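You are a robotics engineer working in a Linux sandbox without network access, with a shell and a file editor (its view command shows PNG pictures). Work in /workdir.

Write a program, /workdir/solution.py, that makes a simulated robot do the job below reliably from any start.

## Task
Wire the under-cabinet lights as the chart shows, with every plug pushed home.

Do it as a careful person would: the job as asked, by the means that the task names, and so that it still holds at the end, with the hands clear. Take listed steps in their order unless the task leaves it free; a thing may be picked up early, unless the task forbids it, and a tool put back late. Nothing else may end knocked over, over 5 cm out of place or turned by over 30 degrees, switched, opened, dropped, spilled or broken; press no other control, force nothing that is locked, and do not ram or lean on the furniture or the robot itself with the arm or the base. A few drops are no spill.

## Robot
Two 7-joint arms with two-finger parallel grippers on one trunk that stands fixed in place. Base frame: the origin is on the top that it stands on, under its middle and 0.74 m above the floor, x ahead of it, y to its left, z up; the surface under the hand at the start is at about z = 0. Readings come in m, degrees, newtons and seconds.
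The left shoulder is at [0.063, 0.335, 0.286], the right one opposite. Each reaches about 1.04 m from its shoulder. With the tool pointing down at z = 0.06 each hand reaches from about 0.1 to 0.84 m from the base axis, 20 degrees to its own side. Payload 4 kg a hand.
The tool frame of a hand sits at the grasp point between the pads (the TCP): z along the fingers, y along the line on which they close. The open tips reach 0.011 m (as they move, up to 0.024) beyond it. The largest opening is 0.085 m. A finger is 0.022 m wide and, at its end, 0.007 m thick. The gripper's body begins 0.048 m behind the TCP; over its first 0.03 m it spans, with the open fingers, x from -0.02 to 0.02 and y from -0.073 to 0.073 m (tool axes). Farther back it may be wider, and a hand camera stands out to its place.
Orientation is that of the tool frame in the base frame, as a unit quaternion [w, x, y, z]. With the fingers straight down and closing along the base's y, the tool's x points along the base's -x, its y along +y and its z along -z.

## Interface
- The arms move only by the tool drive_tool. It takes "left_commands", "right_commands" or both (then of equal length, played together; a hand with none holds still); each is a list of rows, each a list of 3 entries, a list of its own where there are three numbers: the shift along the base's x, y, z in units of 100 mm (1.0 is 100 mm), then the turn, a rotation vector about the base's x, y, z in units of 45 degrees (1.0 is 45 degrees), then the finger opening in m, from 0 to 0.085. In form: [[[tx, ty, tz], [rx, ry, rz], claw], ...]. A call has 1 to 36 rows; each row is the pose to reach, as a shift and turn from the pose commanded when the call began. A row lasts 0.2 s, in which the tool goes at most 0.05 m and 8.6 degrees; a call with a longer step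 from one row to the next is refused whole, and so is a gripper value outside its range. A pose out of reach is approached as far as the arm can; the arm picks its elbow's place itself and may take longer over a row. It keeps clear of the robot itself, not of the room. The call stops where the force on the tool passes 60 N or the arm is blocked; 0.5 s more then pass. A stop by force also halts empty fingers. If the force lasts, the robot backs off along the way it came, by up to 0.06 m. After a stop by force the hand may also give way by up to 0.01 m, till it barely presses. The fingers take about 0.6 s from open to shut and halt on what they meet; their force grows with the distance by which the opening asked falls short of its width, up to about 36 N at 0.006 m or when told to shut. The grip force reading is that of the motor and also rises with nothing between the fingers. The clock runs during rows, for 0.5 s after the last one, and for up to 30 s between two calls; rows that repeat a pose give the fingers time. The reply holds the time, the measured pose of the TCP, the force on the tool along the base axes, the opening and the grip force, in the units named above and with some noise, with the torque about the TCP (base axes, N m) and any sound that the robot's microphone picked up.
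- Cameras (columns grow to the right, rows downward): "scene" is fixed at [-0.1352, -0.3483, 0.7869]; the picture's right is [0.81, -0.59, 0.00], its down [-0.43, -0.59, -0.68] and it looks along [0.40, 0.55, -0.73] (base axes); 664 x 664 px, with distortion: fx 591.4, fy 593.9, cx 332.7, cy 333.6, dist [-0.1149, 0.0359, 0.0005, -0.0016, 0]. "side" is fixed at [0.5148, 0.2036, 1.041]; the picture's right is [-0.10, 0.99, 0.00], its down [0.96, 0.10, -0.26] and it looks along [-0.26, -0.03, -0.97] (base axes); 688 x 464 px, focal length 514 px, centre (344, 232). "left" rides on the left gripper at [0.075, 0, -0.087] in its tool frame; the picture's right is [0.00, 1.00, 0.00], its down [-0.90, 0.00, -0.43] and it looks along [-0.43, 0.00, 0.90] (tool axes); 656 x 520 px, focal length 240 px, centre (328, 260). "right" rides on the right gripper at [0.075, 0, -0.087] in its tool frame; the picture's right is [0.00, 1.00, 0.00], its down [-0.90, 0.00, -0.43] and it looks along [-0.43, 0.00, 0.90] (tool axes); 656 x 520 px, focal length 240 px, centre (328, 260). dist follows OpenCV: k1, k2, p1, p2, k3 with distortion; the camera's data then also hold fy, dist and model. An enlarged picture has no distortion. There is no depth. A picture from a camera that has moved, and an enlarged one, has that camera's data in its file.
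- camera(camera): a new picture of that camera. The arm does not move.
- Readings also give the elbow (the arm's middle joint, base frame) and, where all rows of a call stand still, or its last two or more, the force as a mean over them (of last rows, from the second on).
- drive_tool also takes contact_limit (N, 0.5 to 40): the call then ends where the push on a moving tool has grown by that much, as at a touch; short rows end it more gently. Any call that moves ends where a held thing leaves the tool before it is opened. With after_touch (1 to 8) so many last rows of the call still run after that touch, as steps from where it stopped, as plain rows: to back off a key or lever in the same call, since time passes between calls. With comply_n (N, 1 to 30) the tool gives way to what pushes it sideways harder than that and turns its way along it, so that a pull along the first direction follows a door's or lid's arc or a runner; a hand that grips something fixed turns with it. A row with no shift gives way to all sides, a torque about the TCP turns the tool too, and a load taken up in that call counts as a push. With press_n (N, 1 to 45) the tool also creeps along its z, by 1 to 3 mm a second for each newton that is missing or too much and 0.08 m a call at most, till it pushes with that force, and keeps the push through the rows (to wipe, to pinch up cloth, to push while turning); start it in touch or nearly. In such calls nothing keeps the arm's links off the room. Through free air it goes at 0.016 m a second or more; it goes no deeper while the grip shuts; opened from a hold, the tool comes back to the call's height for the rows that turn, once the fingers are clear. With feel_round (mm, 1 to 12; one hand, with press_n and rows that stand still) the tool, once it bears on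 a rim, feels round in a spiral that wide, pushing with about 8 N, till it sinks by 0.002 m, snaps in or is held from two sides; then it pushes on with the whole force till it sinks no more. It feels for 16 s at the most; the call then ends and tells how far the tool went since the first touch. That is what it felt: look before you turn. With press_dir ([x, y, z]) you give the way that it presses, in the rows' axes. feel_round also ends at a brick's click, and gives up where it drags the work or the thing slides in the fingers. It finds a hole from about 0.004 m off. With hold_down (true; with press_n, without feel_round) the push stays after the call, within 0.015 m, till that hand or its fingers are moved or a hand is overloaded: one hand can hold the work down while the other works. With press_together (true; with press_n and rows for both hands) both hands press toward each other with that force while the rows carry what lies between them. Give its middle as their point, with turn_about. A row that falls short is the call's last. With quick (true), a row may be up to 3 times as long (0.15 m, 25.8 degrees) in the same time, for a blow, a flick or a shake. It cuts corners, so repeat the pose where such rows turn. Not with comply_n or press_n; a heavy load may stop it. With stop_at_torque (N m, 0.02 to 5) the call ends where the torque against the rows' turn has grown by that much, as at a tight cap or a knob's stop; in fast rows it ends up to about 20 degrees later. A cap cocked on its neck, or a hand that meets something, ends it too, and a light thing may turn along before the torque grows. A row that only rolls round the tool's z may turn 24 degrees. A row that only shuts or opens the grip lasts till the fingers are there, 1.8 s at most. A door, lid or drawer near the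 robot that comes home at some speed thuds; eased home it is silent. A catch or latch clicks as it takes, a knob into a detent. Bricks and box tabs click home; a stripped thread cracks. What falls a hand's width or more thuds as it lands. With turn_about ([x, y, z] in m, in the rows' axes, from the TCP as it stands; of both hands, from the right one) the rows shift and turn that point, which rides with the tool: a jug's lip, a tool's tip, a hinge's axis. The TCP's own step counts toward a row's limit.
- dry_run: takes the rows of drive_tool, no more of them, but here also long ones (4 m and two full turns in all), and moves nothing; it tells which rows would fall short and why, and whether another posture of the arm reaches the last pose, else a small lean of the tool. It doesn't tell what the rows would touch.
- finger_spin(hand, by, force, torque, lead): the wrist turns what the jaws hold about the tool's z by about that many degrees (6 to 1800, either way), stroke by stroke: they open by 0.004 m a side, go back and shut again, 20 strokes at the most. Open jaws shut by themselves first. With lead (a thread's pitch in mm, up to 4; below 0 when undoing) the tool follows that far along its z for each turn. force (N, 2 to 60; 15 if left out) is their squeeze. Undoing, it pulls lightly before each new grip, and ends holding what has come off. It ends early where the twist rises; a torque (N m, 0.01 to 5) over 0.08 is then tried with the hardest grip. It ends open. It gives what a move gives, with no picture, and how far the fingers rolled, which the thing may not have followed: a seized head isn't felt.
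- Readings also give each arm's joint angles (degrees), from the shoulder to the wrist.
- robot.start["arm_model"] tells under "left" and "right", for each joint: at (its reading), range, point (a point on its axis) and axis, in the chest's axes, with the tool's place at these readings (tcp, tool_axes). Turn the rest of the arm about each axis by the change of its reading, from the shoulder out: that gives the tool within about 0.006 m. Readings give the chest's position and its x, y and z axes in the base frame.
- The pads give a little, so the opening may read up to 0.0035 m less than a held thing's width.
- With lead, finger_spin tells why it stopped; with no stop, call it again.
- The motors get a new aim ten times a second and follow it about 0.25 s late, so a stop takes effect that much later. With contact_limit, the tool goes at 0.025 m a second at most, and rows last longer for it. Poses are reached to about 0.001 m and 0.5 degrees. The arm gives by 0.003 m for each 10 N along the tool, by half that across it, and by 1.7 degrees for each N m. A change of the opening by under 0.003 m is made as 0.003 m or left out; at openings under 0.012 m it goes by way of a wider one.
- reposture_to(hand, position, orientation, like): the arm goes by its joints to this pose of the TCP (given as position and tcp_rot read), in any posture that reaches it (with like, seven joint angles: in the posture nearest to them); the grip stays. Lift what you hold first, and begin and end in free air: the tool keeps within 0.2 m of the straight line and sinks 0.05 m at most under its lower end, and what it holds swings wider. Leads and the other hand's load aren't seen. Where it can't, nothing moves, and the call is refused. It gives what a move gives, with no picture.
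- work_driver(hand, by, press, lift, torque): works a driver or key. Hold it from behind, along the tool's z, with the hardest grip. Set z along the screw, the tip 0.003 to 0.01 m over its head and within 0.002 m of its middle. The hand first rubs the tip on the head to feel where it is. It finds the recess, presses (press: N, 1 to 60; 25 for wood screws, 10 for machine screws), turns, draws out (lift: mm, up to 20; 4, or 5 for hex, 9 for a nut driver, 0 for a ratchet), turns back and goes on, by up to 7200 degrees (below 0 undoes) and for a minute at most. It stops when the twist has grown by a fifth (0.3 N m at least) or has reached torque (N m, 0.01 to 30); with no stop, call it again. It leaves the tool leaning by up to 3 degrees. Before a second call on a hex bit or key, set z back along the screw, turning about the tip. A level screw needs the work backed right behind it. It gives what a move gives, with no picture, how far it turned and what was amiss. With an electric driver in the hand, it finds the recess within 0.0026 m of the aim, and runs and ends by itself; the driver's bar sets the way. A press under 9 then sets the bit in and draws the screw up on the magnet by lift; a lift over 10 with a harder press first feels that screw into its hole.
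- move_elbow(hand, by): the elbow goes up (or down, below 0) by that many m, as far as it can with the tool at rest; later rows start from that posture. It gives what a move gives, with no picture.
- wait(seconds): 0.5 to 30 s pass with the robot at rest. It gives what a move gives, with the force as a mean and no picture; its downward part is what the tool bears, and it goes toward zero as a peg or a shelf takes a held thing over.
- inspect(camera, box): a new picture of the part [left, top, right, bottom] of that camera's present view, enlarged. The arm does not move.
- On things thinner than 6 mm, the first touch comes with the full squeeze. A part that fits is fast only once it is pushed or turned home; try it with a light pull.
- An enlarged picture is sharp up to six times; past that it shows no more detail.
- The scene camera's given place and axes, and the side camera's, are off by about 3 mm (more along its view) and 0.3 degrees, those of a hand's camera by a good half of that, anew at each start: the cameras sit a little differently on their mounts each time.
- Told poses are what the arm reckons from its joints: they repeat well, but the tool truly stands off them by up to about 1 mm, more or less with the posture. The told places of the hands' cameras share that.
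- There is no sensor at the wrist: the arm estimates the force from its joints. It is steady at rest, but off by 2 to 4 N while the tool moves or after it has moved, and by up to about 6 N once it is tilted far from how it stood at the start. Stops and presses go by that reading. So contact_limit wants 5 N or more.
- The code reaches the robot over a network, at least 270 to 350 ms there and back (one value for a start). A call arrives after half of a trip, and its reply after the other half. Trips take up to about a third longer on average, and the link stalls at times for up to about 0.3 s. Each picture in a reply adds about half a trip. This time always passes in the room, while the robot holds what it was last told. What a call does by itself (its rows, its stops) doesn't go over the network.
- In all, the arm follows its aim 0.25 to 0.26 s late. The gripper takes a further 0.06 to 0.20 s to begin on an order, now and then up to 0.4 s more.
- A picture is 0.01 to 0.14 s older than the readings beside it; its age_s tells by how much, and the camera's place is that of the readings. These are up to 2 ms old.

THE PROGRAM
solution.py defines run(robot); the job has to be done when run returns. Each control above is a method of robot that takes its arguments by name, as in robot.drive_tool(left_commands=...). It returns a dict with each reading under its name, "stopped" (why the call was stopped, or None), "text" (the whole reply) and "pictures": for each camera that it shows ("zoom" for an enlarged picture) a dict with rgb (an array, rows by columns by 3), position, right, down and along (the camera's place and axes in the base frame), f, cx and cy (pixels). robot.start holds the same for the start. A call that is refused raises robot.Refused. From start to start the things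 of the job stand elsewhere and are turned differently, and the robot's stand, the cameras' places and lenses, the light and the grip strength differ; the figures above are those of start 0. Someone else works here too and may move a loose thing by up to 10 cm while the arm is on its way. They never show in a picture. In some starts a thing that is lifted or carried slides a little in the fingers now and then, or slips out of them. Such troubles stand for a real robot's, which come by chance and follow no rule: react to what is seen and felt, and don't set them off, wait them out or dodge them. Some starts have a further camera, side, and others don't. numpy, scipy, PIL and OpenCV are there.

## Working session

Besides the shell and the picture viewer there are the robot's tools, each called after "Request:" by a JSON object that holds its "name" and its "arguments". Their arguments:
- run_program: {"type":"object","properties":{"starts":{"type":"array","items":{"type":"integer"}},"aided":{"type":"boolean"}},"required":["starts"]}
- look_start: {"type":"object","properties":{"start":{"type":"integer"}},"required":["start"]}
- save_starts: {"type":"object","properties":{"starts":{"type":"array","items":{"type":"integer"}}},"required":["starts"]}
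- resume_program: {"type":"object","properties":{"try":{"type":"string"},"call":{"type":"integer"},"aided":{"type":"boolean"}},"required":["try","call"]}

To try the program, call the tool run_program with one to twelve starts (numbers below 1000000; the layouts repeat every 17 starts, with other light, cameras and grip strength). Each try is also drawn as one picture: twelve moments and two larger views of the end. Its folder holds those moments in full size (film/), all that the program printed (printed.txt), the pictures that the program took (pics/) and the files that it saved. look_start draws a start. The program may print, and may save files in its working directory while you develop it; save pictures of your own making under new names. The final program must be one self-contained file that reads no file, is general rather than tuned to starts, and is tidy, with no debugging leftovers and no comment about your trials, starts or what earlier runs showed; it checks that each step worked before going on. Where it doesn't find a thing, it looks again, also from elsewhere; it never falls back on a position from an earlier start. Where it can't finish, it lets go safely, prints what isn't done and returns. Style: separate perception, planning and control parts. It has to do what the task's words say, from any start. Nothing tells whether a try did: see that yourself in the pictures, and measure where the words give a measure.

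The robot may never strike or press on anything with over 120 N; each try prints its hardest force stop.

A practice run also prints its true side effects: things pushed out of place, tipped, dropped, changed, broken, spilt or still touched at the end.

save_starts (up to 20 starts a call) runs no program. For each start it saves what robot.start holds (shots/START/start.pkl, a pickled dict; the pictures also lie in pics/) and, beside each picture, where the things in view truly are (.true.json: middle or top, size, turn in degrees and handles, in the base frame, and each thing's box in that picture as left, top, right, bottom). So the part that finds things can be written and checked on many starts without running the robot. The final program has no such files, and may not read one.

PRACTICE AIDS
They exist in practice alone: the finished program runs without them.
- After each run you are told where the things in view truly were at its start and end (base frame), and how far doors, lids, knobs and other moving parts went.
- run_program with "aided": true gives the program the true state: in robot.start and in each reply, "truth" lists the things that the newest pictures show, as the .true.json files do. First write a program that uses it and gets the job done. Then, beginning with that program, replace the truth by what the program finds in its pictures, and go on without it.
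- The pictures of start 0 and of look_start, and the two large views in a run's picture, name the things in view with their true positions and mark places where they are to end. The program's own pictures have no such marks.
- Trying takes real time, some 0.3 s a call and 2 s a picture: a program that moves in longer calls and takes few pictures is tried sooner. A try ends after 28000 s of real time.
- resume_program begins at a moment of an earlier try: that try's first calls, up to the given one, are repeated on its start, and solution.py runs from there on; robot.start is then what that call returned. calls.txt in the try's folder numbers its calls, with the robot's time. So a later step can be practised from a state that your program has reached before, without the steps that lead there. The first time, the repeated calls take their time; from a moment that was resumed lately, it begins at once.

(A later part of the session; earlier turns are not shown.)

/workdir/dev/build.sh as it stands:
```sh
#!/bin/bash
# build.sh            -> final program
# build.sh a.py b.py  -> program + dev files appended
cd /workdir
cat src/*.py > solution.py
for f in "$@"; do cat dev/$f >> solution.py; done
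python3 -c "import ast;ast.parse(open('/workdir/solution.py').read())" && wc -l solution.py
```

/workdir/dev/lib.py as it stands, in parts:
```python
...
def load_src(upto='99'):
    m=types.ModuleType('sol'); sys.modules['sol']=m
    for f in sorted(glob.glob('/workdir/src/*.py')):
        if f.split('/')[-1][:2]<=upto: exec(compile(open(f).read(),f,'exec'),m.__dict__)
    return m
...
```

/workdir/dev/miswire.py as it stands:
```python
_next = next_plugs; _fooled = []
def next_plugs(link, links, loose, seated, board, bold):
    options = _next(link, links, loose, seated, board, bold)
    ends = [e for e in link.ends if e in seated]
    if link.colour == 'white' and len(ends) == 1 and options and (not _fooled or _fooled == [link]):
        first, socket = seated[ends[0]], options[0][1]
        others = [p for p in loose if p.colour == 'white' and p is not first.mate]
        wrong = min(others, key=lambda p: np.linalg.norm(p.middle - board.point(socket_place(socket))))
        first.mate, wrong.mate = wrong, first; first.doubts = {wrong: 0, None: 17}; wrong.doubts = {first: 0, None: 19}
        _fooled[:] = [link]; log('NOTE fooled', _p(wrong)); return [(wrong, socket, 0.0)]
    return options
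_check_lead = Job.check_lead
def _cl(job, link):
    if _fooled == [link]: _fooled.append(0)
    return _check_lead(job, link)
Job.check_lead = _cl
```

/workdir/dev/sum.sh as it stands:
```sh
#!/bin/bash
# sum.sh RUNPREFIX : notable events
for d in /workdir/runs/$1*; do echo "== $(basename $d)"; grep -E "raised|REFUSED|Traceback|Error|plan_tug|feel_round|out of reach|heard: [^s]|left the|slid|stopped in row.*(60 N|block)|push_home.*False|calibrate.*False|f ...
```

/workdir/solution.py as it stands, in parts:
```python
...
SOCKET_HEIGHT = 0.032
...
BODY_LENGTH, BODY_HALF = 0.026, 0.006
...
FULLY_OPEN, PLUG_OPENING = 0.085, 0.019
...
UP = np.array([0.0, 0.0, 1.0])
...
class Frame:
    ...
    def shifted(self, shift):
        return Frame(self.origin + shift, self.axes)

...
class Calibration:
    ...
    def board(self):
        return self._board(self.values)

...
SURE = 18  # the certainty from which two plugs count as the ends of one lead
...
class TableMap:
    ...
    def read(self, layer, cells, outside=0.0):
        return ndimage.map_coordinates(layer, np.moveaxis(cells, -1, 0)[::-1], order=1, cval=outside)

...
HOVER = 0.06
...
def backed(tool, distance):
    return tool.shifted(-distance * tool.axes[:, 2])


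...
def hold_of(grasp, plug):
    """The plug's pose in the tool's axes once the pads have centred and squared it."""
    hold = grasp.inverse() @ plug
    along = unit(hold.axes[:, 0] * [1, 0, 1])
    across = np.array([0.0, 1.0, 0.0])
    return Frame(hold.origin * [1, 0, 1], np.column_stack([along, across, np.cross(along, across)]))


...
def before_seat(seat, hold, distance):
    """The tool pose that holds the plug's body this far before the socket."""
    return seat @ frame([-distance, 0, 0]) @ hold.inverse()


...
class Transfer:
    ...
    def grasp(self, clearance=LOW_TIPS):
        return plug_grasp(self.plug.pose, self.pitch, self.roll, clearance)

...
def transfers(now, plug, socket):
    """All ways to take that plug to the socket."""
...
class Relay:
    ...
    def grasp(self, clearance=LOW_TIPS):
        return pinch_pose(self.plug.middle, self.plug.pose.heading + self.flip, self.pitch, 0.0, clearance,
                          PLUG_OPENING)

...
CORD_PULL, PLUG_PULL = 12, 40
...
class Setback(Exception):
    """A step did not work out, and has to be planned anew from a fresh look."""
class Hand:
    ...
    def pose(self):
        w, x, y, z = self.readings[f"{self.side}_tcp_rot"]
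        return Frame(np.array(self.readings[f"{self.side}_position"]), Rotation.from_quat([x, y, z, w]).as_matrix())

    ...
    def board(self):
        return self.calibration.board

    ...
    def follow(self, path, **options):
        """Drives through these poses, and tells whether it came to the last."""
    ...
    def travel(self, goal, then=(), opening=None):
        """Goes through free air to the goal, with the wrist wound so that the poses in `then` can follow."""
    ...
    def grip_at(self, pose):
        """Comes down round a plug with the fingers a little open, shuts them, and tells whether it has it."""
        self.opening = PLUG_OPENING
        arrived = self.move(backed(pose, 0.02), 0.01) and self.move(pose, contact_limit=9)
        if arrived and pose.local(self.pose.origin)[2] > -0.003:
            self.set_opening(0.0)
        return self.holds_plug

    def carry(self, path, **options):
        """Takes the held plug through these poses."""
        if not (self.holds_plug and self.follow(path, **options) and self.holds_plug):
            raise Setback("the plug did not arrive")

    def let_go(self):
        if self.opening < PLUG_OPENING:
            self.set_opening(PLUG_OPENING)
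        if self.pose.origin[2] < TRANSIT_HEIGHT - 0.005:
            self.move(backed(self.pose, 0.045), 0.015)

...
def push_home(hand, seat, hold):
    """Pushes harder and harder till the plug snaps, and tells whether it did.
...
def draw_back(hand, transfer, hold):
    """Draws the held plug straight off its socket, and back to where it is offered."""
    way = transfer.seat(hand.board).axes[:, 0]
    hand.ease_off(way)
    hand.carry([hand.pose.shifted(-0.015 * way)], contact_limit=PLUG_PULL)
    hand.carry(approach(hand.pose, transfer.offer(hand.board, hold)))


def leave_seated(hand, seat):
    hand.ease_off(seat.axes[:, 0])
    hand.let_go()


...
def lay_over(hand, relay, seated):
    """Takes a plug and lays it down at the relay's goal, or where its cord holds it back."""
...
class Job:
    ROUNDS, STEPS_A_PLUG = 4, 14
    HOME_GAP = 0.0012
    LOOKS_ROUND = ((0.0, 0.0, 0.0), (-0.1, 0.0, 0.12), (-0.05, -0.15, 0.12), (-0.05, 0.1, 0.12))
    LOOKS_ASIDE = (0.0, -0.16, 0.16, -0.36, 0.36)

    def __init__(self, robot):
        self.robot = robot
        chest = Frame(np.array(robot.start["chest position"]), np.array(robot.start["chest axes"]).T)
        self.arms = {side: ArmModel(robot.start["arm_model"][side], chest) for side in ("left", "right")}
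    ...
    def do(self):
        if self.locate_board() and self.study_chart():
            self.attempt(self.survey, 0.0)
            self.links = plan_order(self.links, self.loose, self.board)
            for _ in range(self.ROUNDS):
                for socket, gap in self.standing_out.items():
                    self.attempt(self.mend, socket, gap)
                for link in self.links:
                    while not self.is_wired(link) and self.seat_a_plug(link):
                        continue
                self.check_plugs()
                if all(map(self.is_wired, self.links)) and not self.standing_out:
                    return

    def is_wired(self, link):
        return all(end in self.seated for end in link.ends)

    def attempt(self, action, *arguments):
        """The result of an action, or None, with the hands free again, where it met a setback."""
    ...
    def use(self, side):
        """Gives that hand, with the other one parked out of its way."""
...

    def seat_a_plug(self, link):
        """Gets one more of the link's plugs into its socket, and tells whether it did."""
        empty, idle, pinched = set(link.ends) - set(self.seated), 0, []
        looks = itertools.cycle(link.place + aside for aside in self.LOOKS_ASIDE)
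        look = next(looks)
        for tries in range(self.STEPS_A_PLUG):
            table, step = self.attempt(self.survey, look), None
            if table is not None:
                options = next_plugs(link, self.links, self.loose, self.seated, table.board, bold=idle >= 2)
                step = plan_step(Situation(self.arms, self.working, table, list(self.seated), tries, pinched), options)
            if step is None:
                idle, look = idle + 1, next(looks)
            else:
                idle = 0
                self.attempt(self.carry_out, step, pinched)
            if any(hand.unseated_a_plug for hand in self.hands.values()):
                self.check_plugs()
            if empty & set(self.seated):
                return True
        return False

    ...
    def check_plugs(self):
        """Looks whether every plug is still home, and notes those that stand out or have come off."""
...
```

Request:
{"name": "run_program", "arguments": {"starts": [7003,7016], "aided": true}}

```text
start 7003: the program crashed; ended at 0 s after 0 calls; force stops 0; side effects: none; picture: runs/028_start7003/film.png
truly, at the start (base frame, m): black link lead middle [0.22, 0.371, 0.002]; black plug middle [0.33, 0.349, 0.006], turned -116.0 degrees; black plug middle [0.306, 0.299, 0.006], turned -116.0 degrees; black link lead middle [0.205, 0.095, 0.002]; black plug middle [0.298, 0.156, 0.006], turned -72.0 degrees; black plug middle [0.316, 0.103, 0.006], turned -72.0 degrees; white link lead middle [0.185, -0.066, 0.002]; white plug middle [0.294, -0.043, 0.006], turned -93.0 degrees; white plug middle [0.292, -0.099, 0.006], turned -93.0 degrees; white link lead middle [0.221, -0.215, 0.002]; white plug middle [0.332, -0.22, 0.006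], turned -107.0 degrees; white plug middle [0.316, -0.274, 0.006], turned -107.0 degrees; white link lead middle [0.227, -0.443, 0.002]; white plug middle [0.327, -0.392, 0.006], turned -77.0 degrees; white plug middle [0.339, -0.447, 0.006], turned -77.0 degrees; wiring chart middle [0.634, -0.02, 0.133], turned -91.0 degrees
truly, at the end (base frame, m): black link lead middle [0.22, 0.371, 0.002]; black plug middle [0.33, 0.349, 0.006], turned -116.0 degrees; black plug middle [0.306, 0.299, 0.006], turned -116.0 degrees; black link lead middle [0.205, 0.095, 0.002]; black plug middle [0.298, 0.156, 0.006], turned -72.0 degrees; black plug middle [0.316, 0.103, 0.006], turned -72.0 degrees; white link lead middle [0.185, -0.066, 0.002]; white plug middle [0.294, -0.043, 0.006], turned -93.0 degrees; white plug middle [0.292, -0.099, 0.006], turned -93.0 degrees; white link lead middle [0.221, -0.215, 0.002]; white plug middle [0.332, -0.22, 0.006], turned -107.0 degrees; white plug middle [0.316, -0.274, 0.006], turned -107.0 degrees; white link lead middle [0.227, -0.443, 0.002]; white plug middle [0.327, -0.392, 0.006], turned -77.0 degrees; white plug middle [0.339, -0.447, 0.006], turned -77.0 degrees; wiring chart middle [0.634, -0.02, 0.133], turned -91.0 degrees
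Traceback (most recent call last):
  File "solution.py", line 2202, in <module>
    _check_lead = Job.check_lead
                  ^^^^^^^^^^^^^^
AttributeError: type object 'Job' has no attribute 'check_lead'. Did you mean: 'check_plugs'?

start 7016: the program crashed; ended at 0 s after 0 calls; force stops 0; side effects: none; picture: runs/028_start7016/film.png
truly, at the start (base frame, m): black link lead middle [0.24, 0.356, 0.002]; black plug middle [0.351, 0.343, 0.006], turned -111.0 degrees; black plug middle [0.331, 0.291, 0.006], turned -111.0 degrees; black link lead middle [0.262, 0.177, 0.002]; black plug middle [0.368, 0.141, 0.006], turned -123.0 degrees; black plug middle [0.337, 0.094, 0.006], turned -123.0 degrees; white link lead middle [0.287, -0.009, 0.002]; white plug middle [0.392, -0.001, 0.006], turned -89.0 degrees; white plug middle [0.393, -0.057, 0.006], turned -89.0 degrees; white link lead middle [0.238, -0.129, 0.003]; white plug middle [0.335, -0.075, 0.006], turned -75.0 degrees; white plug middle [0.35, -0.129, 0.006], turned -74.0 degrees; white link lead middle [0.197, -0.243, 0.003]; white plug middle [0.303, -0.276, 0.006], turned -120.0 degrees; white plug middle [0.274, -0.324, 0.006], turned -123.0 degrees; wiring chart middle [0.668, -0.02, 0.133], turned -88.0 degrees
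truly, at the end (base frame, m): black link lead middle [0.24, 0.356, 0.002]; black plug middle [0.351, 0.343, 0.006], turned -111.0 degrees; black plug middle [0.331, 0.291, 0.006], turned -111.0 degrees; black link lead middle [0.262, 0.177, 0.002]; black plug middle [0.368, 0.141, 0.006], turned -123.0 degrees; black plug middle [0.337, 0.094, 0.006], turned -123.0 degrees; white link lead middle [0.287, -0.009, 0.002]; white plug middle [0.392, -0.001, 0.006], turned -89.0 degrees; white plug middle [0.393, -0.057, 0.006], turned -89.0 degrees; white link lead middle [0.238, -0.129, 0.003]; white plug middle [0.335, -0.075, 0.006], turned -75.0 degrees; white plug middle [0.35, -0.129, 0.006], turned -74.0 degrees; white link lead middle [0.197, -0.243, 0.003]; white plug middle [0.303, -0.276, 0.006], turned -120.0 degrees; white plug middle [0.274, -0.324, 0.006], turned -123.0 degrees; wiring chart middle [0.668, -0.02, 0.133], turned -88.0 degrees
Traceback (most recent call last):
  File "solution.py", line 2202, in <module>
    _check_lead = Job.check_lead
                  ^^^^^^^^^^^^^^
AttributeError: type object 'Job' has no attribute 'check_lead'. Did you mean: 'check_plugs'?
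```

```bash
cd /workdir && ls src; grep -n "def push_again" -A22 src/*.py | cut -c1-150
```

```text
00_head.py
10_geometry.py
20_board.py
30_plug.py
40_leads.py
50_chart.py
60_plan.py
70_hand.py
80_job.py
src/80_job.py:117:def push_again(hand, transfer, gap):
src/80_job.py-118-    """Takes a plug anew that stands out of its socket by about that gap, and tells whether it snaps home now.
src/80_job.py-119-
src/80_job.py-120-    If it doesn't, something is caught behind it. It is then drawn out and laid down, to be freed.
src/80_job.py-121-    """
src/80_job.py-122-    seat, hold = transfer.seat(hand.board), hold_of(transfer.grasp(), transfer.plug.pose)
src/80_job.py-123-    grip = before_seat(seat, hold, gap)
src/80_job.py-124-    hand.travel(backed(grip, HOVER), [grip], PLUG_OPENING)
src/80_job.py-125-    if not hand.grip_at(grip):
src/80_job.py-126-        raise Setback("the plug is not in its socket")
src/80_job.py-127-    if push_home(hand, seat, hold):
src/80_job.py-128-        leave_seated(hand, seat)
src/80_job.py-129-        return True
src/80_job.py-130-    draw_back(hand, transfer, hold)
src/80_job.py-131-    aside = hand.pose.shifted(-0.025 * seat.axes[:, 0])
src/80_job.py-132-    hand.follow([aside, aside.shifted((BODY_HALF + 0.004 - SOCKET_HEIGHT) * UP)], contact_limit=CORD_PULL)
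src/80_job.py-133-    hand.let_go()
src/80_job.py-134-    return False
src/80_job.py-135-
src/80_job.py-136-
src/80_job.py-137-def lay_over(hand, relay, seated):
src/80_job.py-138-    """Takes a plug and lays it down at the relay's goal, or where its cord holds it back."""
src/80_job.py-139-    take(hand, relay, seated)
```

```bash
cd /workdir && cat > dev/ed.py <<'EOF'
import glob
def sub(old, new):
    hits=[p for p in glob.glob('/workdir/src/*.py') if old in open(p).read()]
    assert len(hits)==1,(old[:80],hits); s=open(hits[0]).read(); assert s.count(old)==1,old[:80]; open(hits[0],'w').write(s.replace(old,new))
def between(start, stop, new):
    hits=[p for p in glob.glob('/workdir/src/*.py') if start in open(p).read()]
    assert len(hits)==1,(start,hits); s=open(hits[0]).read(); a=s.index(start); b=s.index(stop,a); open(hits[0],'w').write(s[:a]+new+s[b:])
EOF
cd dev && python3 - <<'EOF'
from ed import *
between('def push_again(','def lay_over(','''def take_anew(hand, transfer, gap):
    """Grips a plug that stands out of its socket by about that gap, and gives its pose in the tool's axes."""
    hold = hold_of(transfer.grasp(), transfer.plug.pose)
    grip = before_seat(transfer.seat(hand.board), hold, gap)
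    hand.travel(backed(grip, HOVER), [grip], PLUG_OPENING)
    if not hand.grip_at(grip):
        raise Setback("the plug is not in its socket")
    return hold


def unplug(hand, transfer, hold=None):
    """Draws a plug out of its socket, gripping it first unless it is held, and lays it down before the board."""
    draw_back(hand, transfer, hold or take_anew(hand, transfer, 0.0))
    aside = hand.pose.shifted(-0.025 * hand.board.axes[:, 0])
    hand.follow([aside, aside.shifted((BODY_HALF + 0.004 - SOCKET_HEIGHT) * UP)], contact_limit=CORD_PULL)
    hand.let_go()


def push_again(hand, transfer, gap):
    """Pushes on a plug that stands out of its socket by about that gap, and tells whether it snaps home now.

    If it doesn't, something is caught behind it. It is then drawn out and laid down, to be freed.
    """
    seat, hold = transfer.seat(hand.board), take_anew(hand, transfer, gap)
    snapped = push_home(hand, seat, hold)
    if snapped:
        leave_seated(hand, seat)
    else:
        unplug(hand, transfer, hold)
    return snapped


''')
sub('''    hand.carry([hand.pose.shifted(-0.015 * way)], contact_limit=PLUG_PULL)''','''    hand.carry([hand.pose.shifted(-0.03 * way)], contact_limit=PLUG_PULL)''')
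sub('''                for link in self.links:
                    while not self.is_wired(link) and self.seat_a_plug(link):
                        continue
''','''                for link in self.links:
                    self.wire(link)
''')
sub('''    ROUNDS, STEPS_A_PLUG = 4, 14''','''    ROUNDS, SEATINGS_A_LINK, STEPS_A_PLUG = 4, 4, 14''')
sub('''    def is_wired(self, link):
        return all(end in self.seated for end in link.ends)
''','''    def plugs_of(self, link):
        """The plugs in the link's sockets, in the order in which they went in."""
        return [plug for socket, plug in self.seated.items() if socket in link.ends]

    def is_wired(self, link):
        plugs = self.plugs_of(link)
        return len(plugs) == 2 and plugs[0].mate is plugs[1]
''')
sub('''    def seat_a_plug(self, link):''','''    def wire(self, link):
        for _ in range(self.SEATINGS_A_LINK):
            if len(self.plugs_of(link)) < 2 and not self.seat_a_plug(link):
                return
            if len(self.plugs_of(link)) == 2 and self.check_lead(link):
                return

    def check_lead(self, link):
        """Tells whether one cord joins the link's plugs, tracing it anew in doubt. If not, the later plug comes out."""
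        first, second = self.plugs_of(link)
        for aside in self.LOOKS_ASIDE[:3]:
            if first.certainty < SURE:
                self.attempt(self.survey, link.place + aside)
        if self.is_wired(link):
            second.mate, first.doubts, second.doubts = first, {}, {}
            return True
        self.attempt(self.take_out, second.socket)
        self.check_plugs()
        return False

    def take_out(self, socket):
        unplug(self.use(self.transfers[socket].side), self.transfers[socket])

    def seat_a_plug(self, link):''')
EOF
cd .. && sed -i 's/wrong.doubts = {first: 0, None: 19}/wrong.doubts = {first: 0, None: 17}/' dev/miswire.py && python3 - <<'EOF'
s=open('/workdir/dev/miswire.py').read()
s+='''_plan_step = plan_step
def plan_step(now, options):
    return _plan_step(replace(now, tries=6) if len(_fooled) == 1 else now, options)
'''
open('/workdir/dev/miswire.py','w').write(s)
s=open('/workdir/dev/build.sh').read().replace('''python3 -c "import ast;ast.parse(open('/workdir/solution.py').read())"''','''python3 -c "import runpy;runpy.run_path('/workdir/solution.py')"''')
open('/workdir/dev/build.sh','w').write(s)
EOF
dev/build.sh hooks.py miswire.py spies.py && cd dev && python3 replay.py 027_start6129 27; tail -8 replay.txt | cut -c1-400
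```

```text
2282 solution.py
replay ends at 28
replay ends at 29
read_chart [1.6s] [('DRIVER OUT', 'DIMMER IN'), ('DIMMER OUT', 'CONTROLLER IN'), ('CONTROLLER 3', 'SINK'), ('CONTROLLER 1', 'RANGE'), ('CONTROLLER 2', 'PANTRY')]
   #24 t44.1 r 7  [ 0.3163 -0.0487  0.2996] [89.8 -0.2  0.3] F [0.5, 0.8, -0.7] w 0.0851 j7 -136.5 
   #25 pic9 inspect {'camera': 'right', 'box': [0, 0, 370, 293]}
   #26 pic10 inspect {'camera': 'right', 'box': [286, 0, 656, 293]}
survey [3.3s] y=0.00 b[ 0.315 -0.099]h100>1 c111 | b[ 0.259 -0.109]h100>0 c111 | b[0.378 0.023]h62>3 c112 | b[ 0.428 -0.003]h62>2 c112 | w[0.58  0.037]h102>7 c24 | w[ 0.712 -0.01 ]h71>6 c21 | w[0.66 0.01]h69>5 c21 | w[0.525 0.025]h102>4 c24
plan_order [0.0s] NOTE [3, 4, 2, 1, 0] of 8 plugs
   #27 t53.0 r 11  [ 0.2624 -0.6283  0.3008] [30.1 -0.   0.1] F [-0.1, 0.4, -1.5] w 0.0851 j7 -77.6 
cpu 7.039949175
```

Request:
{"name": "run_program", "arguments": {"starts": [7003,7016], "aided": true}}

```text
start 7003: the program ran to its end; ended at 749 s after 323 calls; force stops 0; side effects: none; picture: runs/029_start7003/film.png
truly, at the start (base frame, m): black link lead middle [0.22, 0.371, 0.002]; black plug middle [0.33, 0.349, 0.006], turned -116.0 degrees; black plug middle [0.306, 0.299, 0.006], turned -116.0 degrees; black link lead middle [0.205, 0.095, 0.002]; black plug middle [0.298, 0.156, 0.006], turned -72.0 degrees; black plug middle [0.316, 0.103, 0.006], turned -72.0 degrees; white link lead middle [0.185, -0.066, 0.002]; white plug middle [0.294, -0.043, 0.006], turned -93.0 degrees; white plug middle [0.292, -0.099, 0.006], turned -93.0 degrees; white link lead middle [0.221, -0.215, 0.002]; white plug middle [0.332, -0.22, 0.006], turned -107.0 degrees; white plug middle [0.316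, -0.274, 0.006], turned -107.0 degrees; white link lead middle [0.227, -0.443, 0.002]; white plug middle [0.327, -0.392, 0.006], turned -77.0 degrees; white plug middle [0.339, -0.447, 0.006], turned -77.0 degrees; wiring chart middle [0.634, -0.02, 0.133], turned -91.0 degrees
truly, at the end (base frame, m): black link lead middle [0.265, 0.229, 0.014]; black plug middle [0.374, 0.27, 0.031], turned -89.0 degrees; black plug middle [0.374, 0.189, 0.031], turned -90.0 degrees; black link lead middle [0.267, 0.056, 0.013]; black plug middle [0.374, 0.151, 0.031], turned -90.0 degrees; black plug middle [0.374, -0.033, 0.031], turned -90.0 degrees; white link lead middle [0.27, -0.05, 0.012]; white plug middle [0.374, 0.055, 0.031], turned -89.0 degrees; white plug middle [0.374, -0.147, 0.031], turned -90.0 degrees; white link lead middle [0.269, -0.168, 0.013]; white plug middle [0.374, -0.071, 0.031], turned -90.0 degrees; white plug middle [0.374, -0.25, 0.031], turned -91.0 degrees; white link lead middle [0.274, -0.24, 0.013]; white plug middle [0.374, -0.109, 0.031], turned -89.0 degrees; white plug middle [0.374, -0.365, 0.031], turned -90.0 degrees

start 7016: the program ran to its end; ended at 1078 s after 481 calls; force stops 0; side effects: none; picture: runs/029_start7016/film.png
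truly, at the start (base frame, m): black link lead middle [0.24, 0.356, 0.002]; black plug middle [0.351, 0.343, 0.006], turned -111.0 degrees; black plug middle [0.331, 0.291, 0.006], turned -111.0 degrees; black link lead middle [0.262, 0.177, 0.002]; black plug middle [0.368, 0.141, 0.006], turned -123.0 degrees; black plug middle [0.337, 0.094, 0.006], turned -123.0 degrees; white link lead middle [0.287, -0.009, 0.002]; white plug middle [0.392, -0.001, 0.006], turned -89.0 degrees; white plug middle [0.393, -0.057, 0.006], turned -89.0 degrees; white link lead middle [0.238, -0.129, 0.003]; white plug middle [0.335, -0.075, 0.006], turned -75.0 degrees; white plug middle [0.35, -0.129, 0.006], turned -74.0 degrees; white link lead middle [0.197, -0.243, 0.003]; white plug middle [0.303, -0.276, 0.006], turned -120.0 degrees; white plug middle [0.274, -0.324, 0.006], turned -123.0 degrees; wiring chart middle [0.668, -0.02, 0.133], turned -88.0 degrees
truly, at the end (base frame, m): black link lead middle [0.316, 0.282, 0.014]; black plug middle [0.424, 0.32, 0.031], turned -90.0 degrees; black plug middle [0.424, 0.239, 0.031], turned -90.0 degrees; black link lead middle [0.315, 0.127, 0.012]; black plug middle [0.423, 0.201, 0.031], turned -91.0 degrees; black plug middle [0.423, 0.017, 0.031], turned -90.0 degrees; white link lead middle [0.341, -0.171, 0.02]; white plug middle [0.423, -0.315, 0.031], turned -91.0 degrees; white plug middle [0.424, -0.059, 0.031], turned 90.0 degrees; white link lead middle [0.317, -0.105, 0.014]; white plug middle [0.423, -0.021, 0.031], turned -89.0 degrees; white plug middle [0.423, -0.201, 0.031], turned -87.0 degrees; white link lead middle [0.343, 0.003, 0.016]; white plug middle [0.424, 0.105, 0.031], turned -90.0 degrees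; white plug middle [0.423, -0.097, 0.031], turned -91.0 degrees
```

```bash
cd /workdir/dev && ./sum.sh 029 190; grep -E "^survey|check_lead" ../runs/029_start7016/log.txt | cut -c1-250 | sed -n 5,40p
```

```text
== 029_start7003
plan_order [0.0s] NOTE [2, 1, 0, 3, 4] of 10 plugs
NOTE fooled w[ 0.329 -0.22 ]h-17
   #72 t154.7 r 1 {'contact_limit': 40} [ 0.3379 -0.1434  0.0514] [ -0.2 -10.3  -8.2] F [3.2, -3.2, -0.7] w 0.012 j7 100.2 ['heard: pop']
take_out [0.0s] NOTE CONTROLLER 3
seated_gap [0.0s] white [ 0.3822 -0.1471  0.032 ] None match 0.00 NOTE
is_empty [0.1s] NOTE CONTROLLER 3 True
check_lead [4.4s] white lead from CONTROLLER 3 to SINK False NOTE
rest_pose [0.0s] NOTE rest
recover [0.0s] NOTE False [6.6, 33.3, -62.6, 102.6, 32.8, 64.7, 99.7]
rest_pose [0.0s] NOTE rest
recover [0.0s] NOTE False [5.3, 34.3, -64.8, 102.6, 33.9, 65.5, 98.7]
is_touched [0.0s] NOTE w[ 0.286 -0.148]h173
rest_pose [0.0s] NOTE rest
recover [0.0s] NOTE False [5.9, 33.7, -63.5, 102.6, 33.3, 64.9, 99.9]
rest_pose [0.0s] NOTE rest
recover [0.0s] NOTE False [6.6, 33.0, -62.2, 102.6, 32.4, 64.5, 100.1]
is_touched [0.0s] NOTE w[ 0.274 -0.148]h2
plan_tug [0.4s] w[ 0.274 -0.148]h2 right at [ 0.2124 -0.1332  0.0018] h162 pitch 20 open 0.014 shift [-0.0636  0.0636  0.    ] cost 2.4
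rest_pose [0.0s] NOTE rest
recover [0.0s] NOTE False [47.6, 20.9, -1.8, 101.8, 0.6, 57.3, -67.3]
plan_tug [0.4s] w[ 0.247 -0.068]h30 right at [ 0.2112 -0.0879  0.0018] h194 pitch 20 open 0.014 shift [-0.0676  0.0181  0.    ] cost 1.7
plan_tug [0.4s] w[ 0.321 -0.39 ]h-14 right at [ 0.2744 -0.3709  0.0018] h127 pitch 20 open 0.014 shift [-0.0233 -0.0869  0.    ] cost 3.0
snaps: 24 24 14 24 24 14 24 14 24 24 14  min certainty:  21 25 
== 029_start7016
plan_order [0.0s] NOTE [0, 1, 3, 2, 4] of 11 plugs
is_touched [0.0s] NOTE w[ 0.33  -0.076]h16
NOTE fooled w[ 0.388 -0.001]h1
plan_relay [0.0s] NOTE none
plan_tug [0.4s] w[ 0.388 -0.001]h1 right at [0.3092 0.0465 0.0018] h-46 pitch 0 open 0.014 shift [-0.1344 -0.1344  0.    ] cost 9.4
NOTE fooled w[ 0.39  -0.056]h-4
   #156 t333.6 r 1 {'contact_limit': 40} [ 0.3871 -0.0212  0.0515] [0.1 0.1 0.3] F [1.1, 0.5, -1.7] w 0.012 j7 99.7 ['heard: pop']
take_out [0.0s] NOTE CONTROLLER 1
seated_gap [0.0s] white [ 0.4314 -0.0214  0.032 ] None match 0.00 NOTE
is_empty [0.1s] NOTE CONTROLLER 1 True
check_lead [2.5s] white lead from CONTROLLER 1 to RANGE False NOTE
fit_held_plug [0.0s] match 1.00 0.78 moved [ 0.5254 -0.1857  2.3293] [-0.1  0.1  3.7] err [ 0.7093 -0.2806 -0.7592] dh -0.6 NOTE slid
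is_touched [0.0s] NOTE w[0.359 0.001]h-11
plan_tug [0.4s] w[0.349 0.051]h26 left at [ 0.2422 -0.0224  0.0018] h-1 pitch 0 open 0.014 shift [-0.   -0.19  0.  ] cost 8.1
plan_tug [0.4s] w[0.359 0.001]h-11 left at [0.2485 0.0878 0.0018] h173 pitch 20 open 0.014 shift [-0.0492 -0.1835  0.    ] cost 7.2
plan_tug [0.4s] w[0.349 0.047]h49 left at [ 0.2746 -0.1143  0.0018] h16 pitch 0 open 0.022 shift [-0.   -0.24  0.  ] cost 13.4
plan_tug [0.4s] w[ 0.324 -0.044]h59 left at [ 0.2646 -0.078   0.0018] h-5 pitch 0 open 0.014 shift [-0.0849  0.0849  0.    ] cost 4.1
is_touched [0.0s] NOTE w[ 0.256 -0.007]h4
plan_tug [0.4s] w[0.348 0.036]h-1 left at [ 0.1619 -0.0098  0.0018] h170 pitch 20 open 0.014 shift [0.0621 0.2318 0.    ] cost 9.4
plan_tug [0.4s] w[ 0.256 -0.007]h4 left at [0.1995 0.0134 0.0018] h129 pitch 0 open 0.014 shift [ 0.0492 -0.1835  0.    ] cost 3.9
is_touched [0.0s] NOTE w[ 0.335 -0.001]h18
plan_tug [0.4s] w[0.328 0.011]h40 left at [ 0.2974 -0.0133  0.0018] h47 pitch 0 open 0.014 shift [-0.09  0.    0.  ] cost 16.1
pull raised Setback('the fingers would catch another cord as well')
plan_tug [0.4s] w[0.329 0.011]h40 left at [ 0.2652 -0.0747  0.0018] h75 pitch 0 open 0.022 shift [-0.   -0.24  0.  ] cost 31.0
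pull raised Setback('the fingers would catch another cord as well')
plan_tug [0.4s] w[0.329 0.011]h40 left at [ 0.2807 -0.0304  0.0018] h68 pitch 0 open 0.022 shift [-0.1039 -0.06    0.    ] cost 27.6
pull raised Setback('the fingers would catch another cord as well')
plan_tug [0.4s] w[0.328 0.011]h40 left at [ 0.3653 -0.2231  0.0018] h140 pitch -20 open 0.014 shift [-0.0311 -0.1159  0.    ] cost 24.6
pull raised Setback('the cord is no longer there')
plan_tug [0.3s] w[0.328 0.011]h40 left at [ 0.2639 -0.0994  0.0018] h107 pitch 0 open 0.022 shift [-0.   -0.24  0.  ] cost 34.5
pull raised Setback('the fingers would catch another cord as well')
plan_tug [0.3s] w[0.329 0.011]h40 left at [ 0.2684 -0.0512  0.0018] h89 pitch 0 open 0.022 shift [ 0.075  -0.1299  0.    ] cost 29.2
pull raised Setback('the fingers would catch another cord as well')
plan_tug [0.3s] w[0.329 0.011]h40 left at [ 0.3109 -0.1891  0.0018] h143 pitch 0 open 0.014 shift [-0.0388 -0.1449  0.    ] cost 56.1
pull raised Setback('the fingers would catch another cord as well')
plan_tug [0.3s] w[0.328 0.011]h40 left at [ 0.345  -0.2104  0.0018] h138 pitch 0 open 0.022 shift [-0.   -0.12  0.  ] cost 42.9
pull raised Setback('the fingers did not get the cord')
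plan_tug [0.2s] w[0.328 0.011]h41 left at [ 0.2716 -0.1502  0.0018] h134 pitch 0 open 0.022 shift [ 0.0311 -0.1159  0.    ] cost 50.9
pull raised Setback('the fingers would catch another cord as well')
plan_tug [0.1s] w[0.329 0.011]h40 left at [ 0.2644 -0.1229  0.0018] h120 pitch 0 open 0.022 shift [-0.   -0.19  0.  ] cost 53.1
pull raised Setback('the fingers would catch another cord as well')
plan_tug [0.1s] w[0.329 0.011]h40 left at [ 0.295  -0.1776  0.0018] h120 pitch 0 open 0.022 shift [ 0.0311 -0.1159  0.    ] cost 60.7
pull raised Setback('the fingers would catch another cord as well')
plan_tug [0.0s] none
plan_step [0.0s] NOTE no step; 1 options
take raised Setback('the plug is no longer there')
plan_step [0.0s] NOTE no step; 0 options
plan_tug [0.4s] w[0.328 0.011]h40 left at [ 0.2902 -0.0226  0.0018] h57 pitch 0 open 0.014 shift [-0.1159 -0.0311  0.    ] cost 14.7
pull raised Setback('the fingers would catch another cord as well')
plan_tug [0.4s] w[0.329 0.011]h39 left at [ 0.3741 -0.2341  0.0018] h141 pitch -20 open 0.022 shift [-0.035  -0.0606  0.    ] cost 26.2
pull raised Setback('the cord is no longer there')
plan_tug [0.4s] w[0.329 0.011]h39 left at [ 0.2657 -0.091   0.0018] h98 pitch 0 open 0.022 shift [-0.   -0.24  0.  ] cost 24.2
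pull raised Setback('the fingers would catch another cord as well')
plan_tug [0.4s] w[0.329 0.011]h39 left at [ 0.2723 -0.0678  0.0018] h99 pitch 0 open 0.022 shift [ 0.075  -0.1299  0.    ] cost 29.2
pull raised Setback('the fingers would catch another cord as well')
plan_tug [0.4s] w[0.328 0.011]h39 left at [ 0.2735 -0.0406  0.0018] h78 pitch 0 open 0.022 shift [ 0.0388 -0.1449  0.    ] cost 32.3
pull raised Setback('the fingers would catch another cord as well')
plan_tug [0.4s] w[0.328 0.011]h40 left at [ 0.2684 -0.1112  0.0018] h76 pitch 0 open 0.022 shift [ 0.075  -0.1299  0.    ] cost 35.2
pull raised Setback('the fingers would catch another cord as well')
plan_tug [0.4s] w[0.329 0.011]h39 left at [ 0.2741 -0.1341  0.0018] h94 pitch 0 open 0.022 shift [ 0.075  -0.1299  0.    ] cost 43.1
pull raised Setback('the fingers would catch another cord as well')
plan_tug [0.3s] w[0.329 0.011]h40 left at [ 0.3153 -0.1922  0.0018] h152 pitch 0 open 0.022 shift [-0.   -0.15  0.  ] cost 50.7
pull raised Setback('the fingers would catch another cord as well')
plan_tug [0.2s] w[0.329 0.011]h40 left at [ 0.3571 -0.2183  0.0018] h149 pitch 0 open 0.014 shift [-0.0311 -0.1159  0.    ] cost 52.6
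pull raised Setback('the cord is no longer there')
plan_tug [0.1s] w[0.329 0.011]h40 left at [ 0.3397 -0.2078  0.0018] h192 pitch 0 open 0.03 shift [-0.   -0.12  0.  ] cost 44.6
snaps: 24 14 14 14 24 14 24 24 24 24 14  min certainty: 22 22 24 
survey [3.7s] y=0.09 b[0.363 0.144]h-32>1 c146 | b[0.333 0.097]h-33>0 c146 | w[ 0.346 -0.132]h14>6 c80 | w[ 0.271 -0.323]h-33>7 c80 | w[ 0.389 -0.002]h1>5 c133 | w[ 0.39  -0.058]h1>4 c133 | w[ 0.331 -0.077]h14>2 c80 | w[ 0.3   -0.276]h-31>3 c80
survey [3.4s] y=0.09 b[0.333 0.097]h-33>DIMMER OUT c150 | w[ 0.346 -0.132]h14>5 c130 | w[ 0.271 -0.323]h-32>6 c130 | w[ 0.388 -0.002]h1>4 c149 | w[ 0.389 -0.058]h-0>3 c149 | w[ 0.331 -0.078]h15>1 c130 | w[ 0.3   -0.276]h-32>2 c130
check_lead [0.0s] black lead from DIMMER OUT to CONTROLLER IN True
survey [2.3s] y=-0.13 w[ 0.345 -0.13 ]h16>1 c57 | w[ 0.33  -0.076]h16>0 c57 | w[ 0.389 -0.057]h0>3 c55 | w[ 0.388 -0.   ]h3>2 c55 | w[ 0.3   -0.274]h-29>5 c56 | w[ 0.27  -0.322]h-33>4 c56 | w[ 0.28  -0.078]h-25>None c61
survey [2.4s] y=-0.13 w[ 0.3   -0.274]h-34>2 c43 | w[ 0.388 -0.001]h1>3 c44 | w[ 0.271 -0.322]h-34>0 c43 | w[ 0.389 -0.057]h2>1 c44 | w[ 0.331 -0.076]h17>RANGE c36 | w[ 0.276 -0.079]h156>None c36 | w[ 0.237 -0.182]h-40>None c53
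survey [2.3s] y=-0.13 w[ 0.353 -0.027]h-1>2 c24 | w[ 0.331 -0.076]h18>RANGE c34 | w[ 0.39  -0.056]h-4>0 c24 | w[ 0.27  -0.323]h-34>4 c40 | w[ 0.3   -0.275]h-34>3 c40 | w[ 0.254 -0.078]h164>None c40
survey [2.0s] y=-0.13 w[ 0.331 -0.076]h19>RANGE c126 | w[ 0.353 -0.026]h-3>CONTROLLER 1 c122 | w[ 0.3   -0.275]h-33>3 c131 | w[ 0.271 -0.323]h-34>2 c131
check_lead [2.5s] white lead from CONTROLLER 1 to RANGE False NOTE
survey [2.0s] y=-0.13 w[ 0.3   -0.275]h-34>3 c144 | w[ 0.331 -0.077]h18>RANGE c90 | w[ 0.335 -0.019]h19>4 c90 | w[ 0.271 -0.323]h-34>0 c144 | w[ 0.353 -0.026]h-0>2 c90
check_lead [0.0s] white lead from CONTROLLER 1 to RANGE True
survey [1.5s] y=-0.01 w[ 0.271 -0.322]h-38>1 c56 | w[ 0.303 -0.272]h-55>0 c56 | w[ 0.325 -0.026]h178>None c125
survey [1.4s] y=-0.01 w[ 0.314 -0.247]h-69>CONTROLLER 3 c26
check_lead [0.0s] white lead from CONTROLLER 3 to SINK True
survey [2.0s] y=-0.20 w[0.349 0.051]h26>1 c25 | w[0.359 0.001]h-11>0 c25 | w[0.287 0.003]h56>None c75
survey [1.8s] y=-0.20 w[0.349 0.047]h49>1 c117 | w[ 0.324 -0.044]h59>0 c117
survey [1.6s] y=-0.20 w[ 0.256 -0.007]h4>1 c115 | w[0.348 0.036]h-1>0 c115
survey [1.5s] y=-0.20 w[ 0.234 -0.054]h113>1 c113 | w[ 0.335 -0.001]h18>0 c113
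survey [1.9s] y=-0.20 w[0.328 0.011]h40>PANTRY c57 | w[ 0.266 -0.118]h93>None c111 | w[ 0.281 -0.038]h-123>None c57
survey [1.9s] y=-0.20 w[0.329 0.011]h40>PANTRY c50 | w[ 0.267 -0.109]h84>None c113
survey [1.9s] y=-0.20 w[0.329 0.011]h40>PANTRY c47 | w[ 0.266 -0.116]h92>None c56 | w[ 0.291 -0.169]h141>None c56
survey [1.8s] y=-0.20 w[0.328 0.011]h40>PANTRY c47 | w[ 0.266 -0.118]h95>None c120
survey [1.9s] y=-0.20 w[0.328 0.011]h40>PANTRY c45 | w[ 0.266 -0.119]h94>None c25 | w[ 0.29 -0.17]h-40>None c25
survey [2.0s] y=-0.20 w[0.329 0.011]h40>PANTRY c44 | w[ 0.267 -0.119]h93>None c69 | w[ 0.269 -0.074]h91>None c66
survey [1.9s] y=-0.20 w[0.329 0.011]h40>PANTRY c47 | w[ 0.266 -0.118]h93>None c32 | w[ 0.318 -0.192]h-41>None c32
survey [2.0s] y=-0.20 w[0.328 0.011]h40>PANTRY c47 | w[ 0.266 -0.119]h95>None c120 | w[ 0.268 -0.075]h-89>None c68
survey [2.1s] y=-0.20 w[0.328 0.011]h41>PANTRY c48 | w[ 0.29  -0.168]h140>None c91 | w[ 0.271 -0.058]h-108>None c64
survey [2.0s] y=-0.20 w[0.329 0.011]h40>PANTRY c47 | w[ 0.27  -0.058]h-106>None c61 | w[ 0.293 -0.172]h-40>None c61
survey [2.3s] y=-0.20 w[0.329 0.011]h40>PANTRY c46 | w[ 0.271 -0.055]h71>None c58 | w[ 0.29  -0.168]h140>None c64
survey [2.1s] y=-0.20 w[0.328 0.011]h40>PANTRY c46 | w[ 0.273 -0.051]h67>None c68 | w[ 0.291 -0.169]h141>None c92
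survey [1.5s] y=-0.36 w[ 0.263 -0.097]h90>PANTRY c67
survey [1.2s] y=-0.36 
check_lead [0.0s] black lead from DRIVER OUT to DIMMER IN True
check_lead [0.0s] black lead from DIMMER OUT to CONTROLLER IN True
check_lead [0.0s] white lead from CONTROLLER 1 to RANGE True
check_lead [0.0s] white lead from CONTROLLER 3 to SINK True
survey [2.1s] y=-0.20 w[0.328 0.011]h40>PANTRY c27 | w[ 0.289 -0.167]h140>None c70 | w[ 0.271 -0.135]h-79>None c69
```

View /workdir/runs/029_start7016/film.png

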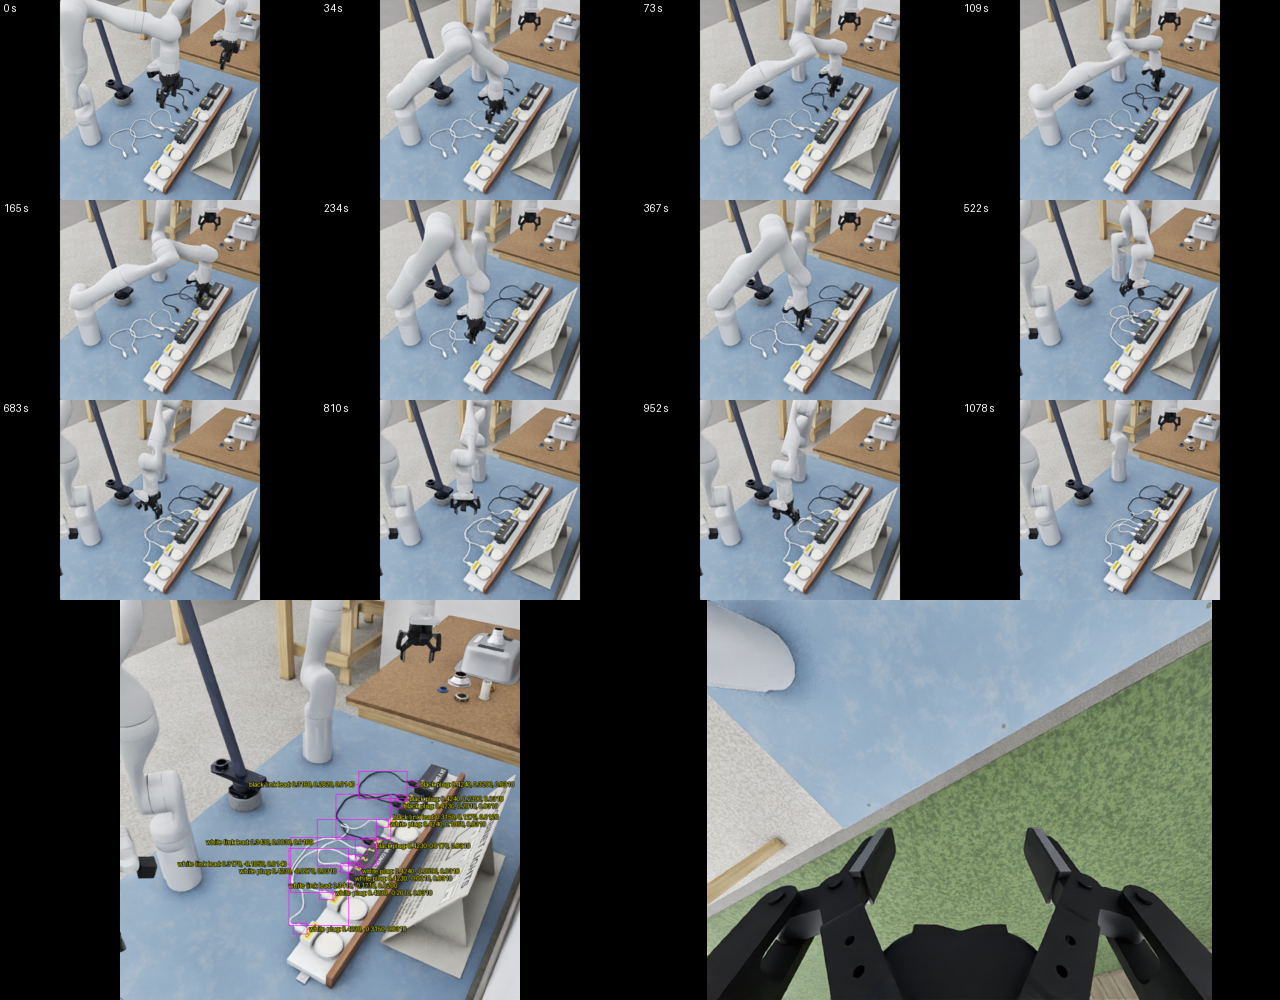

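```bash
cd /workdir/dev && grep -E "box': \[0, 0" ../runs/029_start7016/log.txt | awk '{print $1}' | tr -d '#' | tr '\n' ' '; echo; grep -n -B7 -A3 "rest_pose" ../runs/029_start7003/log.txt | sed -n 1,32p | cut -c1-330
```

```text
24 27 46 64 82 100 119 132 150 170 190 212 231 246 259 272 291 297 303 309 317 323 329 335 347 353 359 365 368 374 385 391 399 405 411 417 423 429 435 441 456 
254-   #172 t372.8 r 8 {'press_n': 32, 'press_dir': [1.0, -0.0, 0.0], 'comply_n': 3} [0.3662 0.2656 0.0533] [1.2 9.7 5.1] F [-32.0, -4.4, 1.9] w 0.012 j7 90.8 
255-push_home [0.0s] True
256-   #173 t374.9 r 6 {'press_n': 3, 'press_dir': [1.0, -0.0, 0.0]} [0.3656 0.2654 0.0525] [ 1.  10.6  6.8] F [-3.0, 8.4, -7.4] w 0.012 j7 87.8 
257-   #174 t377.4 r 3  [0.3656 0.2655 0.0525] [ 1.  10.6  6.8] F [0.5, -1.9, 0.2] w 0.0187 j7 87.8 
258-   #175 t379.0 r 4  [0.3669 0.2521 0.1   ] [ 0.4 10.1  7.4] F [-0.9, -2.0, -0.2] w 0.0187 j7 88.6 
259-check_lead [0.0s] black lead from DRIVER OUT to DIMMER IN True
260-   #176 t383.2 r 13  [ 0.2445 -0.164   0.3006] [-0.1  0.1  0.2] F [0.7, -1.4, -2.3] w 0.0853 j7 114.1 
261:rest_pose [0.0s] NOTE rest
262-   #177 t385.7 r 6  [ 0.3302 -0.0311  0.1995] [-0.1 -0.1  0.1] F [-0.2, -2.4, -0.3] w 0.0853 j7 99.7 
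263-recover [0.0s] NOTE False [6.6, 33.3, -62.6, 102.6, 32.8, 64.7, 99.7]
264-   #178 t388.1 r 6  [ 0.2452 -0.164   0.2998] [-0.   0.1 -0.1] F [0.6, -1.3, -0.8] w 0.0853 j7 112.9 
265:rest_pose [0.0s] NOTE rest
266-   #179 t390.4 r 6  [ 0.3293 -0.0326  0.1997] [-0.1 -0.  -0.2] F [-0.6, -2.8, 0.2] w 0.0853 j7 98.7 
267-recover [0.0s] NOTE False [5.3, 34.3, -64.8, 102.6, 33.9, 65.5, 98.7]
268-   #180 t392.6 r 6  [ 0.2454 -0.1632  0.3008] [-0.  -0.1  0.1] F [0.6, -2.5, -0.3] w 0.0853 j7 111.3 
--
291-enter [0.0s] True at [ 0.7499  0.0446 -0.3436]
292-   #194 t420.9 r 8 {'press_n': 22, 'press_dir': [1.0, -0.0, 0.0], 'comply_n': 3} [ 0.3703 -0.2467  0.0525] [ 0.  -9.9 -9.7] F [-22.2, -1.8, 1.7] w 0.012 j7 108.9 
293-push_home [0.0s] True
294-   #195 t422.9 r 6 {'press_n': 3, 'press_dir': [1.0, -0.0, 0.0]} [ 0.37   -0.2467  0.0522] [-0.2 -9.9 -8.5] F [-3.4, -3.3, -3.0] w 0.012 j7 107.7 
295-   #196 t424.6 r 3  [ 0.371  -0.2469  0.0532] [ -0.3 -10.   -8. ] F [-0.6, -3.1, -0.9] w 0.0187 j7 107.3 
296-   #197 t426.3 r 4  [ 0.3767 -0.2389  0.0969] [ -0.3 -10.   -8. ] F [0.7, -1.0, -1.5] w 0.0187 j7 111.7 
297-   #198 t428.8 r 8  [ 0.245  -0.1638  0.3001] [0.3 0.1 0.1] F [1.4, -3.4, -0.3] w 0.0853 j7 113.5 
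298:rest_pose [0.0s] NOTE rest
299-   #199 t431.1 r 6  [ 0.3305 -0.0314  0.1996] [0.5 0.1 0. ] F [0.3, -1.6, 0.1] w 0.0853 j7 99.9 
300-recover [0.0s] NOTE False [5.9, 33.7, -63.5, 102.6, 33.3, 64.9, 99.9]
301-   #200 t433.5 r 6  [ 0.2445 -0.1642  0.3004] [-0.2 -0.  -0.2] F [1.7, -1.7, -2.6] w 0.0853 j7 113.0 
302:rest_pose [0.0s] NOTE rest
303-   #201 t435.8 r 6  [ 0.3306 -0.0318  0.1999] [-0.2  0.   0.1] F [-1.3, -2.5, -0.5] w 0.0853 j7 100.1 
304-recover [0.0s] NOTE False [6.6, 33.0, -62.2, 102.6, 32.4, 64.5, 100.1]
305-   #202 t438.4 r 6  [ 0.2446 -0.1639  0.2999] [ 0.  -0.1 -0.2] F [1.7, -2.2, -1.3] w 0.0853 j7 114.1 
--
```

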